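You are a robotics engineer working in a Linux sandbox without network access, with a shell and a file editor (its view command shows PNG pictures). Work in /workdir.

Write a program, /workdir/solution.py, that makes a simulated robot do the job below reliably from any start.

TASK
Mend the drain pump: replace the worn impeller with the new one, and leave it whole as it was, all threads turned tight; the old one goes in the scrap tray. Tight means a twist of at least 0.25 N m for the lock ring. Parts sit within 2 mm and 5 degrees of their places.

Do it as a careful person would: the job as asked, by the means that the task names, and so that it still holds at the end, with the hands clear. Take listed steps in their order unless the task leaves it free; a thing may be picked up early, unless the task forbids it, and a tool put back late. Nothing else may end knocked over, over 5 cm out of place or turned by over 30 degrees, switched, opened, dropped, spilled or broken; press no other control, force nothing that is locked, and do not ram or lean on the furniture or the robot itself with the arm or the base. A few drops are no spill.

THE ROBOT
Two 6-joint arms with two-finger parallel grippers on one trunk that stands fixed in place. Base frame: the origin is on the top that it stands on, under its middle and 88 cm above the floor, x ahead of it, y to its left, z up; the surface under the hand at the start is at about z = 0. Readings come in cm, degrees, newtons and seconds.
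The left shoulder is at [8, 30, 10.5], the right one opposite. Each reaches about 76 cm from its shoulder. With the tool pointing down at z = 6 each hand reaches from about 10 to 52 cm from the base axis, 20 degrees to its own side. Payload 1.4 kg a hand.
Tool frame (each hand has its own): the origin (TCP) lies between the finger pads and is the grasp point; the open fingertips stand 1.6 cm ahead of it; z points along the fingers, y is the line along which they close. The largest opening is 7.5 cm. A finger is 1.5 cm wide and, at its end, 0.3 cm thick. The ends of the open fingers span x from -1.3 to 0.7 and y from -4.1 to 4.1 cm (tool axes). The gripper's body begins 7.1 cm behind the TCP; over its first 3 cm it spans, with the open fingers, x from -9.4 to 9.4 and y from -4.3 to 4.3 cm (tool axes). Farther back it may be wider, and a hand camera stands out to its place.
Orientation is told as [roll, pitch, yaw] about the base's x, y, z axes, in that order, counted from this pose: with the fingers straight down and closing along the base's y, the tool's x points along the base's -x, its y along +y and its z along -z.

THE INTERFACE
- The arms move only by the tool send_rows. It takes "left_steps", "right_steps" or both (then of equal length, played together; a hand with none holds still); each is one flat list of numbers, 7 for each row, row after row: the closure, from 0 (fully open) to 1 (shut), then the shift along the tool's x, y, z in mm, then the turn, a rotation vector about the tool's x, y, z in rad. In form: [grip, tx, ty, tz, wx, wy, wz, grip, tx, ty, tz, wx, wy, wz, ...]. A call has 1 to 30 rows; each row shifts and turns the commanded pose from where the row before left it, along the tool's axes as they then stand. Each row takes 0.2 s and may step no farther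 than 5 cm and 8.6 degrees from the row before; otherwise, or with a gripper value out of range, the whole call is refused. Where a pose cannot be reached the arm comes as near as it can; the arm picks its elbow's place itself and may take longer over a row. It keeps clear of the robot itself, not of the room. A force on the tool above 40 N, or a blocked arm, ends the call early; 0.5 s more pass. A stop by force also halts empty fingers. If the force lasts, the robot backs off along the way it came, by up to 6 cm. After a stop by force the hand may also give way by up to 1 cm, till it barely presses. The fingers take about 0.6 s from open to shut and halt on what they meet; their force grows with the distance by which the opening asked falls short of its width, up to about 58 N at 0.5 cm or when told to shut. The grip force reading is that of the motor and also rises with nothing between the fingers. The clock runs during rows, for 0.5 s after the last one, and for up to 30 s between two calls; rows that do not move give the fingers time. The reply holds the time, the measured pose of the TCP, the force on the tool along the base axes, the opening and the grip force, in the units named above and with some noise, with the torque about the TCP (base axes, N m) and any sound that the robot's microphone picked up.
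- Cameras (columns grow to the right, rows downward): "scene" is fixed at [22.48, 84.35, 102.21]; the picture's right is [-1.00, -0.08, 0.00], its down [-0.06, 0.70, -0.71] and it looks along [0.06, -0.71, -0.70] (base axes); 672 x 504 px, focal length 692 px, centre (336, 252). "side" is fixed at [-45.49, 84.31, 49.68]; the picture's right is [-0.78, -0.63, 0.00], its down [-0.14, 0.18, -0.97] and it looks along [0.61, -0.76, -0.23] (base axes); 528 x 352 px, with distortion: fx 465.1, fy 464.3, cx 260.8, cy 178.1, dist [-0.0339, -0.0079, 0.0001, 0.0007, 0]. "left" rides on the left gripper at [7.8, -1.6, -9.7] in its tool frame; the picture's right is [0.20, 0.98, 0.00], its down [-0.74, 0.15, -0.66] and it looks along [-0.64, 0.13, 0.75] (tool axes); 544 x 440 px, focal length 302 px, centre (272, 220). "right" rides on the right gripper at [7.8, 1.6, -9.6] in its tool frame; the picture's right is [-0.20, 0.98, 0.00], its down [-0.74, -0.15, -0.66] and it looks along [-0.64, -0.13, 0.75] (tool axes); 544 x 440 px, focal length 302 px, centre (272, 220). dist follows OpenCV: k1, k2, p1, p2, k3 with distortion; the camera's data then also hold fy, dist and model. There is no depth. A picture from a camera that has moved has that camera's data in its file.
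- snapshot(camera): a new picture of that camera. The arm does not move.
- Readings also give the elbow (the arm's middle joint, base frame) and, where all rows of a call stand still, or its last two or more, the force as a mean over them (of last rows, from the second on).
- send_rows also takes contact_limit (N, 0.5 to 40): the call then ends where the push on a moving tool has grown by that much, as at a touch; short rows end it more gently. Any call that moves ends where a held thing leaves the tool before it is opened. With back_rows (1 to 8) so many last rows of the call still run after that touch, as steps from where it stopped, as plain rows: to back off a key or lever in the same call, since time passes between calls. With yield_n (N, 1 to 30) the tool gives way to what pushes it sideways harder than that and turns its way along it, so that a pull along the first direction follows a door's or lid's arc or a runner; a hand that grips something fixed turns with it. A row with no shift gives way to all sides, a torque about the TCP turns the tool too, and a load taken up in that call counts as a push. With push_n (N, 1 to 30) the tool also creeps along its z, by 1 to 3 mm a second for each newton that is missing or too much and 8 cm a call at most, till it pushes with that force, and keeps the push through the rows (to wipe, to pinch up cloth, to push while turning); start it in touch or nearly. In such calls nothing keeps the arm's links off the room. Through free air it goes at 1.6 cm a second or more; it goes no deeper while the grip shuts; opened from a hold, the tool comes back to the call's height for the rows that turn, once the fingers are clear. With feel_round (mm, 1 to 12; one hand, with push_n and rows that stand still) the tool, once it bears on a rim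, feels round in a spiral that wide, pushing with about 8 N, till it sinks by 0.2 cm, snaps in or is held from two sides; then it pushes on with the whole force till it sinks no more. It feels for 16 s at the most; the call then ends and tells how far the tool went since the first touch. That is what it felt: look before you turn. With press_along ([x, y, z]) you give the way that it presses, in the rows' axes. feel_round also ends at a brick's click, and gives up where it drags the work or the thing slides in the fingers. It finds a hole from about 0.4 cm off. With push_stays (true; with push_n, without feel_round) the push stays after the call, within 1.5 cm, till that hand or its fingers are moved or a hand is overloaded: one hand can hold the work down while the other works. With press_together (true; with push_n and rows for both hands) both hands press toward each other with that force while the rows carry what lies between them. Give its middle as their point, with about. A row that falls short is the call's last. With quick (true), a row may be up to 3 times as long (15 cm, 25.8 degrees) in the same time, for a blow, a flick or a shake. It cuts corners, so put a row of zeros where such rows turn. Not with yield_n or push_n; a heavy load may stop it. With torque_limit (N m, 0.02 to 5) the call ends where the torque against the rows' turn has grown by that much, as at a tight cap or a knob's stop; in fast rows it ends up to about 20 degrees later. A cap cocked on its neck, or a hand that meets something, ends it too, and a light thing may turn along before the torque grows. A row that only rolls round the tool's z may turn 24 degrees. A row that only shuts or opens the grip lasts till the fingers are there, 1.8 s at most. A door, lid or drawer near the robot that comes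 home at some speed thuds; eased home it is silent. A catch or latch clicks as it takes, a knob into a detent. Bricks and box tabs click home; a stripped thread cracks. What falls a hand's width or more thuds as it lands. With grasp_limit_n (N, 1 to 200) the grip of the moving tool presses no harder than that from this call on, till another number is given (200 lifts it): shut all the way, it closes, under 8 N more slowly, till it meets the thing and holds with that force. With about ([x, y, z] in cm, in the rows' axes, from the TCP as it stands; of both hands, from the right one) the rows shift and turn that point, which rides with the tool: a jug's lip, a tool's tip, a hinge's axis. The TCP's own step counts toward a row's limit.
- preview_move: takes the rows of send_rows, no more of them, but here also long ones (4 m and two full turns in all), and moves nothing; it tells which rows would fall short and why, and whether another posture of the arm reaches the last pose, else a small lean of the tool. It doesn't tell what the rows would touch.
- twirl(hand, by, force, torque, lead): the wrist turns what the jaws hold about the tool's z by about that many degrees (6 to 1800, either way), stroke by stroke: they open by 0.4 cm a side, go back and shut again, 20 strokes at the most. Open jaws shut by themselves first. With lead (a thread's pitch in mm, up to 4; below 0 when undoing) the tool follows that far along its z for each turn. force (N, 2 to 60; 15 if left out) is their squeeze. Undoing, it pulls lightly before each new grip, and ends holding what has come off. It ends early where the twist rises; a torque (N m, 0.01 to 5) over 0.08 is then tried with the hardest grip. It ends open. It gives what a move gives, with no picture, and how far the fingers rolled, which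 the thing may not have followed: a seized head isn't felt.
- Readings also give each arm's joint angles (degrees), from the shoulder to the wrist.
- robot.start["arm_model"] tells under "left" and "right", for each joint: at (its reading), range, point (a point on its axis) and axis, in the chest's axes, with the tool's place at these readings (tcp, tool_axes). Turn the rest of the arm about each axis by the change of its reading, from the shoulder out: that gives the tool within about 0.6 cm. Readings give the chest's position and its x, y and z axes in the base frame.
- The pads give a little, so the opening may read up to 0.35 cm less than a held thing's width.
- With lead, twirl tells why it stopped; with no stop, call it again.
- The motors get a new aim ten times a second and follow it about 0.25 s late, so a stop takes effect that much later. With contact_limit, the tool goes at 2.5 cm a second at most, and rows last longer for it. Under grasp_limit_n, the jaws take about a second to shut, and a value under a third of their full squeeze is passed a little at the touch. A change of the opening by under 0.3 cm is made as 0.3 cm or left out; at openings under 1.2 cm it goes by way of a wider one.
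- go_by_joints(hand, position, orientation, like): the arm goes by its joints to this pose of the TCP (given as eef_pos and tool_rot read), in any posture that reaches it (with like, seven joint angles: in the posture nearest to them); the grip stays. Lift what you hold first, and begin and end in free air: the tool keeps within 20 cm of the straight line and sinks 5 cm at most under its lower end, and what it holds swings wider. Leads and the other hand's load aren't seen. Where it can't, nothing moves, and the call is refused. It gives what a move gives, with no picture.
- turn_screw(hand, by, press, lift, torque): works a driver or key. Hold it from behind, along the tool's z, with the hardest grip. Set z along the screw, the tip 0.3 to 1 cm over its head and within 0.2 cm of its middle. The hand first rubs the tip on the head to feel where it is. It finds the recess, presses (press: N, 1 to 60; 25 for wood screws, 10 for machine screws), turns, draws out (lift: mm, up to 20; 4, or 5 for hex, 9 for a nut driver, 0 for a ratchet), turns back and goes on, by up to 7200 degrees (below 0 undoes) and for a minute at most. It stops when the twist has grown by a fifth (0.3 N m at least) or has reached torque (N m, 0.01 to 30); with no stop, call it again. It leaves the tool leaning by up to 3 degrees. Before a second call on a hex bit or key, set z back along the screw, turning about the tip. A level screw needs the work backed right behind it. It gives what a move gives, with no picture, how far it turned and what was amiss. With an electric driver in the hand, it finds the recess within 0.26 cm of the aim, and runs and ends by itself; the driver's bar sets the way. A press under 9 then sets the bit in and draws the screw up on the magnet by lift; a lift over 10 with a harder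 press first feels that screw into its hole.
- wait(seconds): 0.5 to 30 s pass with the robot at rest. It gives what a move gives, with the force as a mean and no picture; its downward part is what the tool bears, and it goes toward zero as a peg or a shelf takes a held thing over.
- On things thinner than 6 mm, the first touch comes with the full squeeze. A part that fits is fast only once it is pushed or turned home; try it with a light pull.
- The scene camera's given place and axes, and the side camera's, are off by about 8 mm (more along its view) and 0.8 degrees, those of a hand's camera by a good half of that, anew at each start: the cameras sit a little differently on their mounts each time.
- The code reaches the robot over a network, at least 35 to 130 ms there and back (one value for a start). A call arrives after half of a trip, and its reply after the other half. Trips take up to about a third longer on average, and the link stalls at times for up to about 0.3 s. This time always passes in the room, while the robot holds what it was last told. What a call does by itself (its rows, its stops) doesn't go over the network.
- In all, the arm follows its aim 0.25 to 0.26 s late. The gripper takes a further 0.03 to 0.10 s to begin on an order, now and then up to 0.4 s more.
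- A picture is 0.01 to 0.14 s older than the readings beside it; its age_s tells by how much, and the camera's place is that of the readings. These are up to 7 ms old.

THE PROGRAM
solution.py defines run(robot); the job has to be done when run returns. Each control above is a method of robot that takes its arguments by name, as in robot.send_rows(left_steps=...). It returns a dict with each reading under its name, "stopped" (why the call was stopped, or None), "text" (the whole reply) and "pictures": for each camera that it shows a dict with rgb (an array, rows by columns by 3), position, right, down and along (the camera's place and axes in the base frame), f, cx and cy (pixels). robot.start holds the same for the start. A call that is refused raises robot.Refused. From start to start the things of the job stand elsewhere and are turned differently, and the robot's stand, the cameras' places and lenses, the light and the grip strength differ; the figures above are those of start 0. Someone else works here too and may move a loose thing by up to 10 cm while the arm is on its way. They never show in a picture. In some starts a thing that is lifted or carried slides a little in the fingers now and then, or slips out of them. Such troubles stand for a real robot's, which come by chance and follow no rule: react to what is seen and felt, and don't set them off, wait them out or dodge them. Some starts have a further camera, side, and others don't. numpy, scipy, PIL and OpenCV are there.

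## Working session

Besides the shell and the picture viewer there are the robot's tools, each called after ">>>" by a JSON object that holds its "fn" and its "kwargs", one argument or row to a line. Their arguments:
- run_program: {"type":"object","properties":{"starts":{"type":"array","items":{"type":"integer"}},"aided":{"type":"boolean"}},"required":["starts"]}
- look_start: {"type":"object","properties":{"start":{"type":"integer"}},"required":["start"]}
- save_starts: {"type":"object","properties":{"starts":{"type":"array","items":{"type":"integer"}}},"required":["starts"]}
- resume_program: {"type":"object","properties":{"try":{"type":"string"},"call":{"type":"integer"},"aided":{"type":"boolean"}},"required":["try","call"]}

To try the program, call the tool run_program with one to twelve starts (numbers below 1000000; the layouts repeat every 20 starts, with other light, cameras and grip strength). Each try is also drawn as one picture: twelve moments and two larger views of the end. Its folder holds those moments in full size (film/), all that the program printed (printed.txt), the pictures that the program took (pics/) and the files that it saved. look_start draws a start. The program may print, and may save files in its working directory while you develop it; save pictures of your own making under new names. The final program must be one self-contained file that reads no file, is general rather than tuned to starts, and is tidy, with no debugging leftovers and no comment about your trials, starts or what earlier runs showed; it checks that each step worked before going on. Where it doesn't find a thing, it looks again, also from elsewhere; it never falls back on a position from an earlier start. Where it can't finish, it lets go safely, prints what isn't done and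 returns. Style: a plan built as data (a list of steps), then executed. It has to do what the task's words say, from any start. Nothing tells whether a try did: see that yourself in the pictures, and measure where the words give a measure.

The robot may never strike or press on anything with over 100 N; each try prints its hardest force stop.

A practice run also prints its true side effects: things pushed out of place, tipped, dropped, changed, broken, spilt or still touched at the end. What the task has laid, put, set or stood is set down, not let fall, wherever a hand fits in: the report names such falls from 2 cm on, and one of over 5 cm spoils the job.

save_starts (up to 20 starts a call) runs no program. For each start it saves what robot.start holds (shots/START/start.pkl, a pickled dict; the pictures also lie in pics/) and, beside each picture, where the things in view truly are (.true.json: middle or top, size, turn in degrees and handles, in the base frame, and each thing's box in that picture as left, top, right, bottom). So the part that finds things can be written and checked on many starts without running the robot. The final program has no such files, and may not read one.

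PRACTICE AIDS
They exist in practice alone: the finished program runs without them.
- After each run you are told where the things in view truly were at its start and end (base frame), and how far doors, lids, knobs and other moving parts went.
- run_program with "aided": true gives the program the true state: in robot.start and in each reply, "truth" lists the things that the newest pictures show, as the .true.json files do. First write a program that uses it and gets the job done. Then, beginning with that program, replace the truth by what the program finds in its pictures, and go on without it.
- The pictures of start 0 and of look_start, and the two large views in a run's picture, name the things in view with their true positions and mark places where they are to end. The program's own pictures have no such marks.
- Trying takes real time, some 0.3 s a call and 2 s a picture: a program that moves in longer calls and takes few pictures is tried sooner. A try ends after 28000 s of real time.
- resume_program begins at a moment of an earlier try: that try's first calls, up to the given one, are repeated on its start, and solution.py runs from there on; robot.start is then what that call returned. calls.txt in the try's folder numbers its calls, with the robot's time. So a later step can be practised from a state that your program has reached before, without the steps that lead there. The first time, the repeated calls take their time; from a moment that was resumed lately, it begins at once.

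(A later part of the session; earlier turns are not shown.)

View /workdir/v/trapcheck.png

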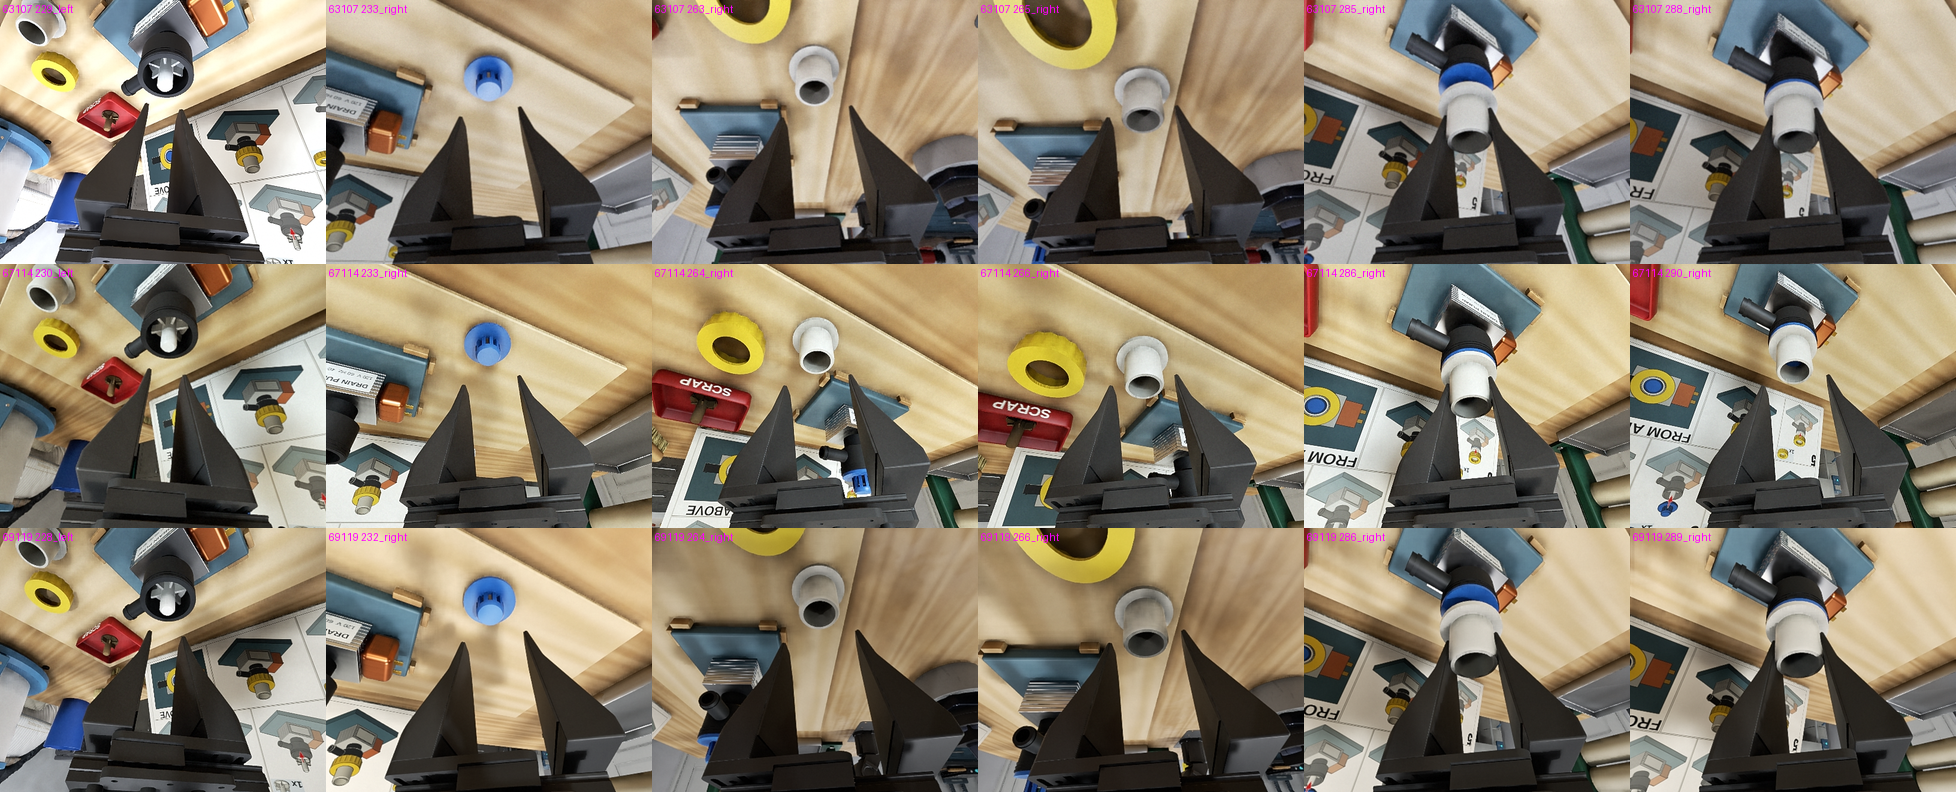

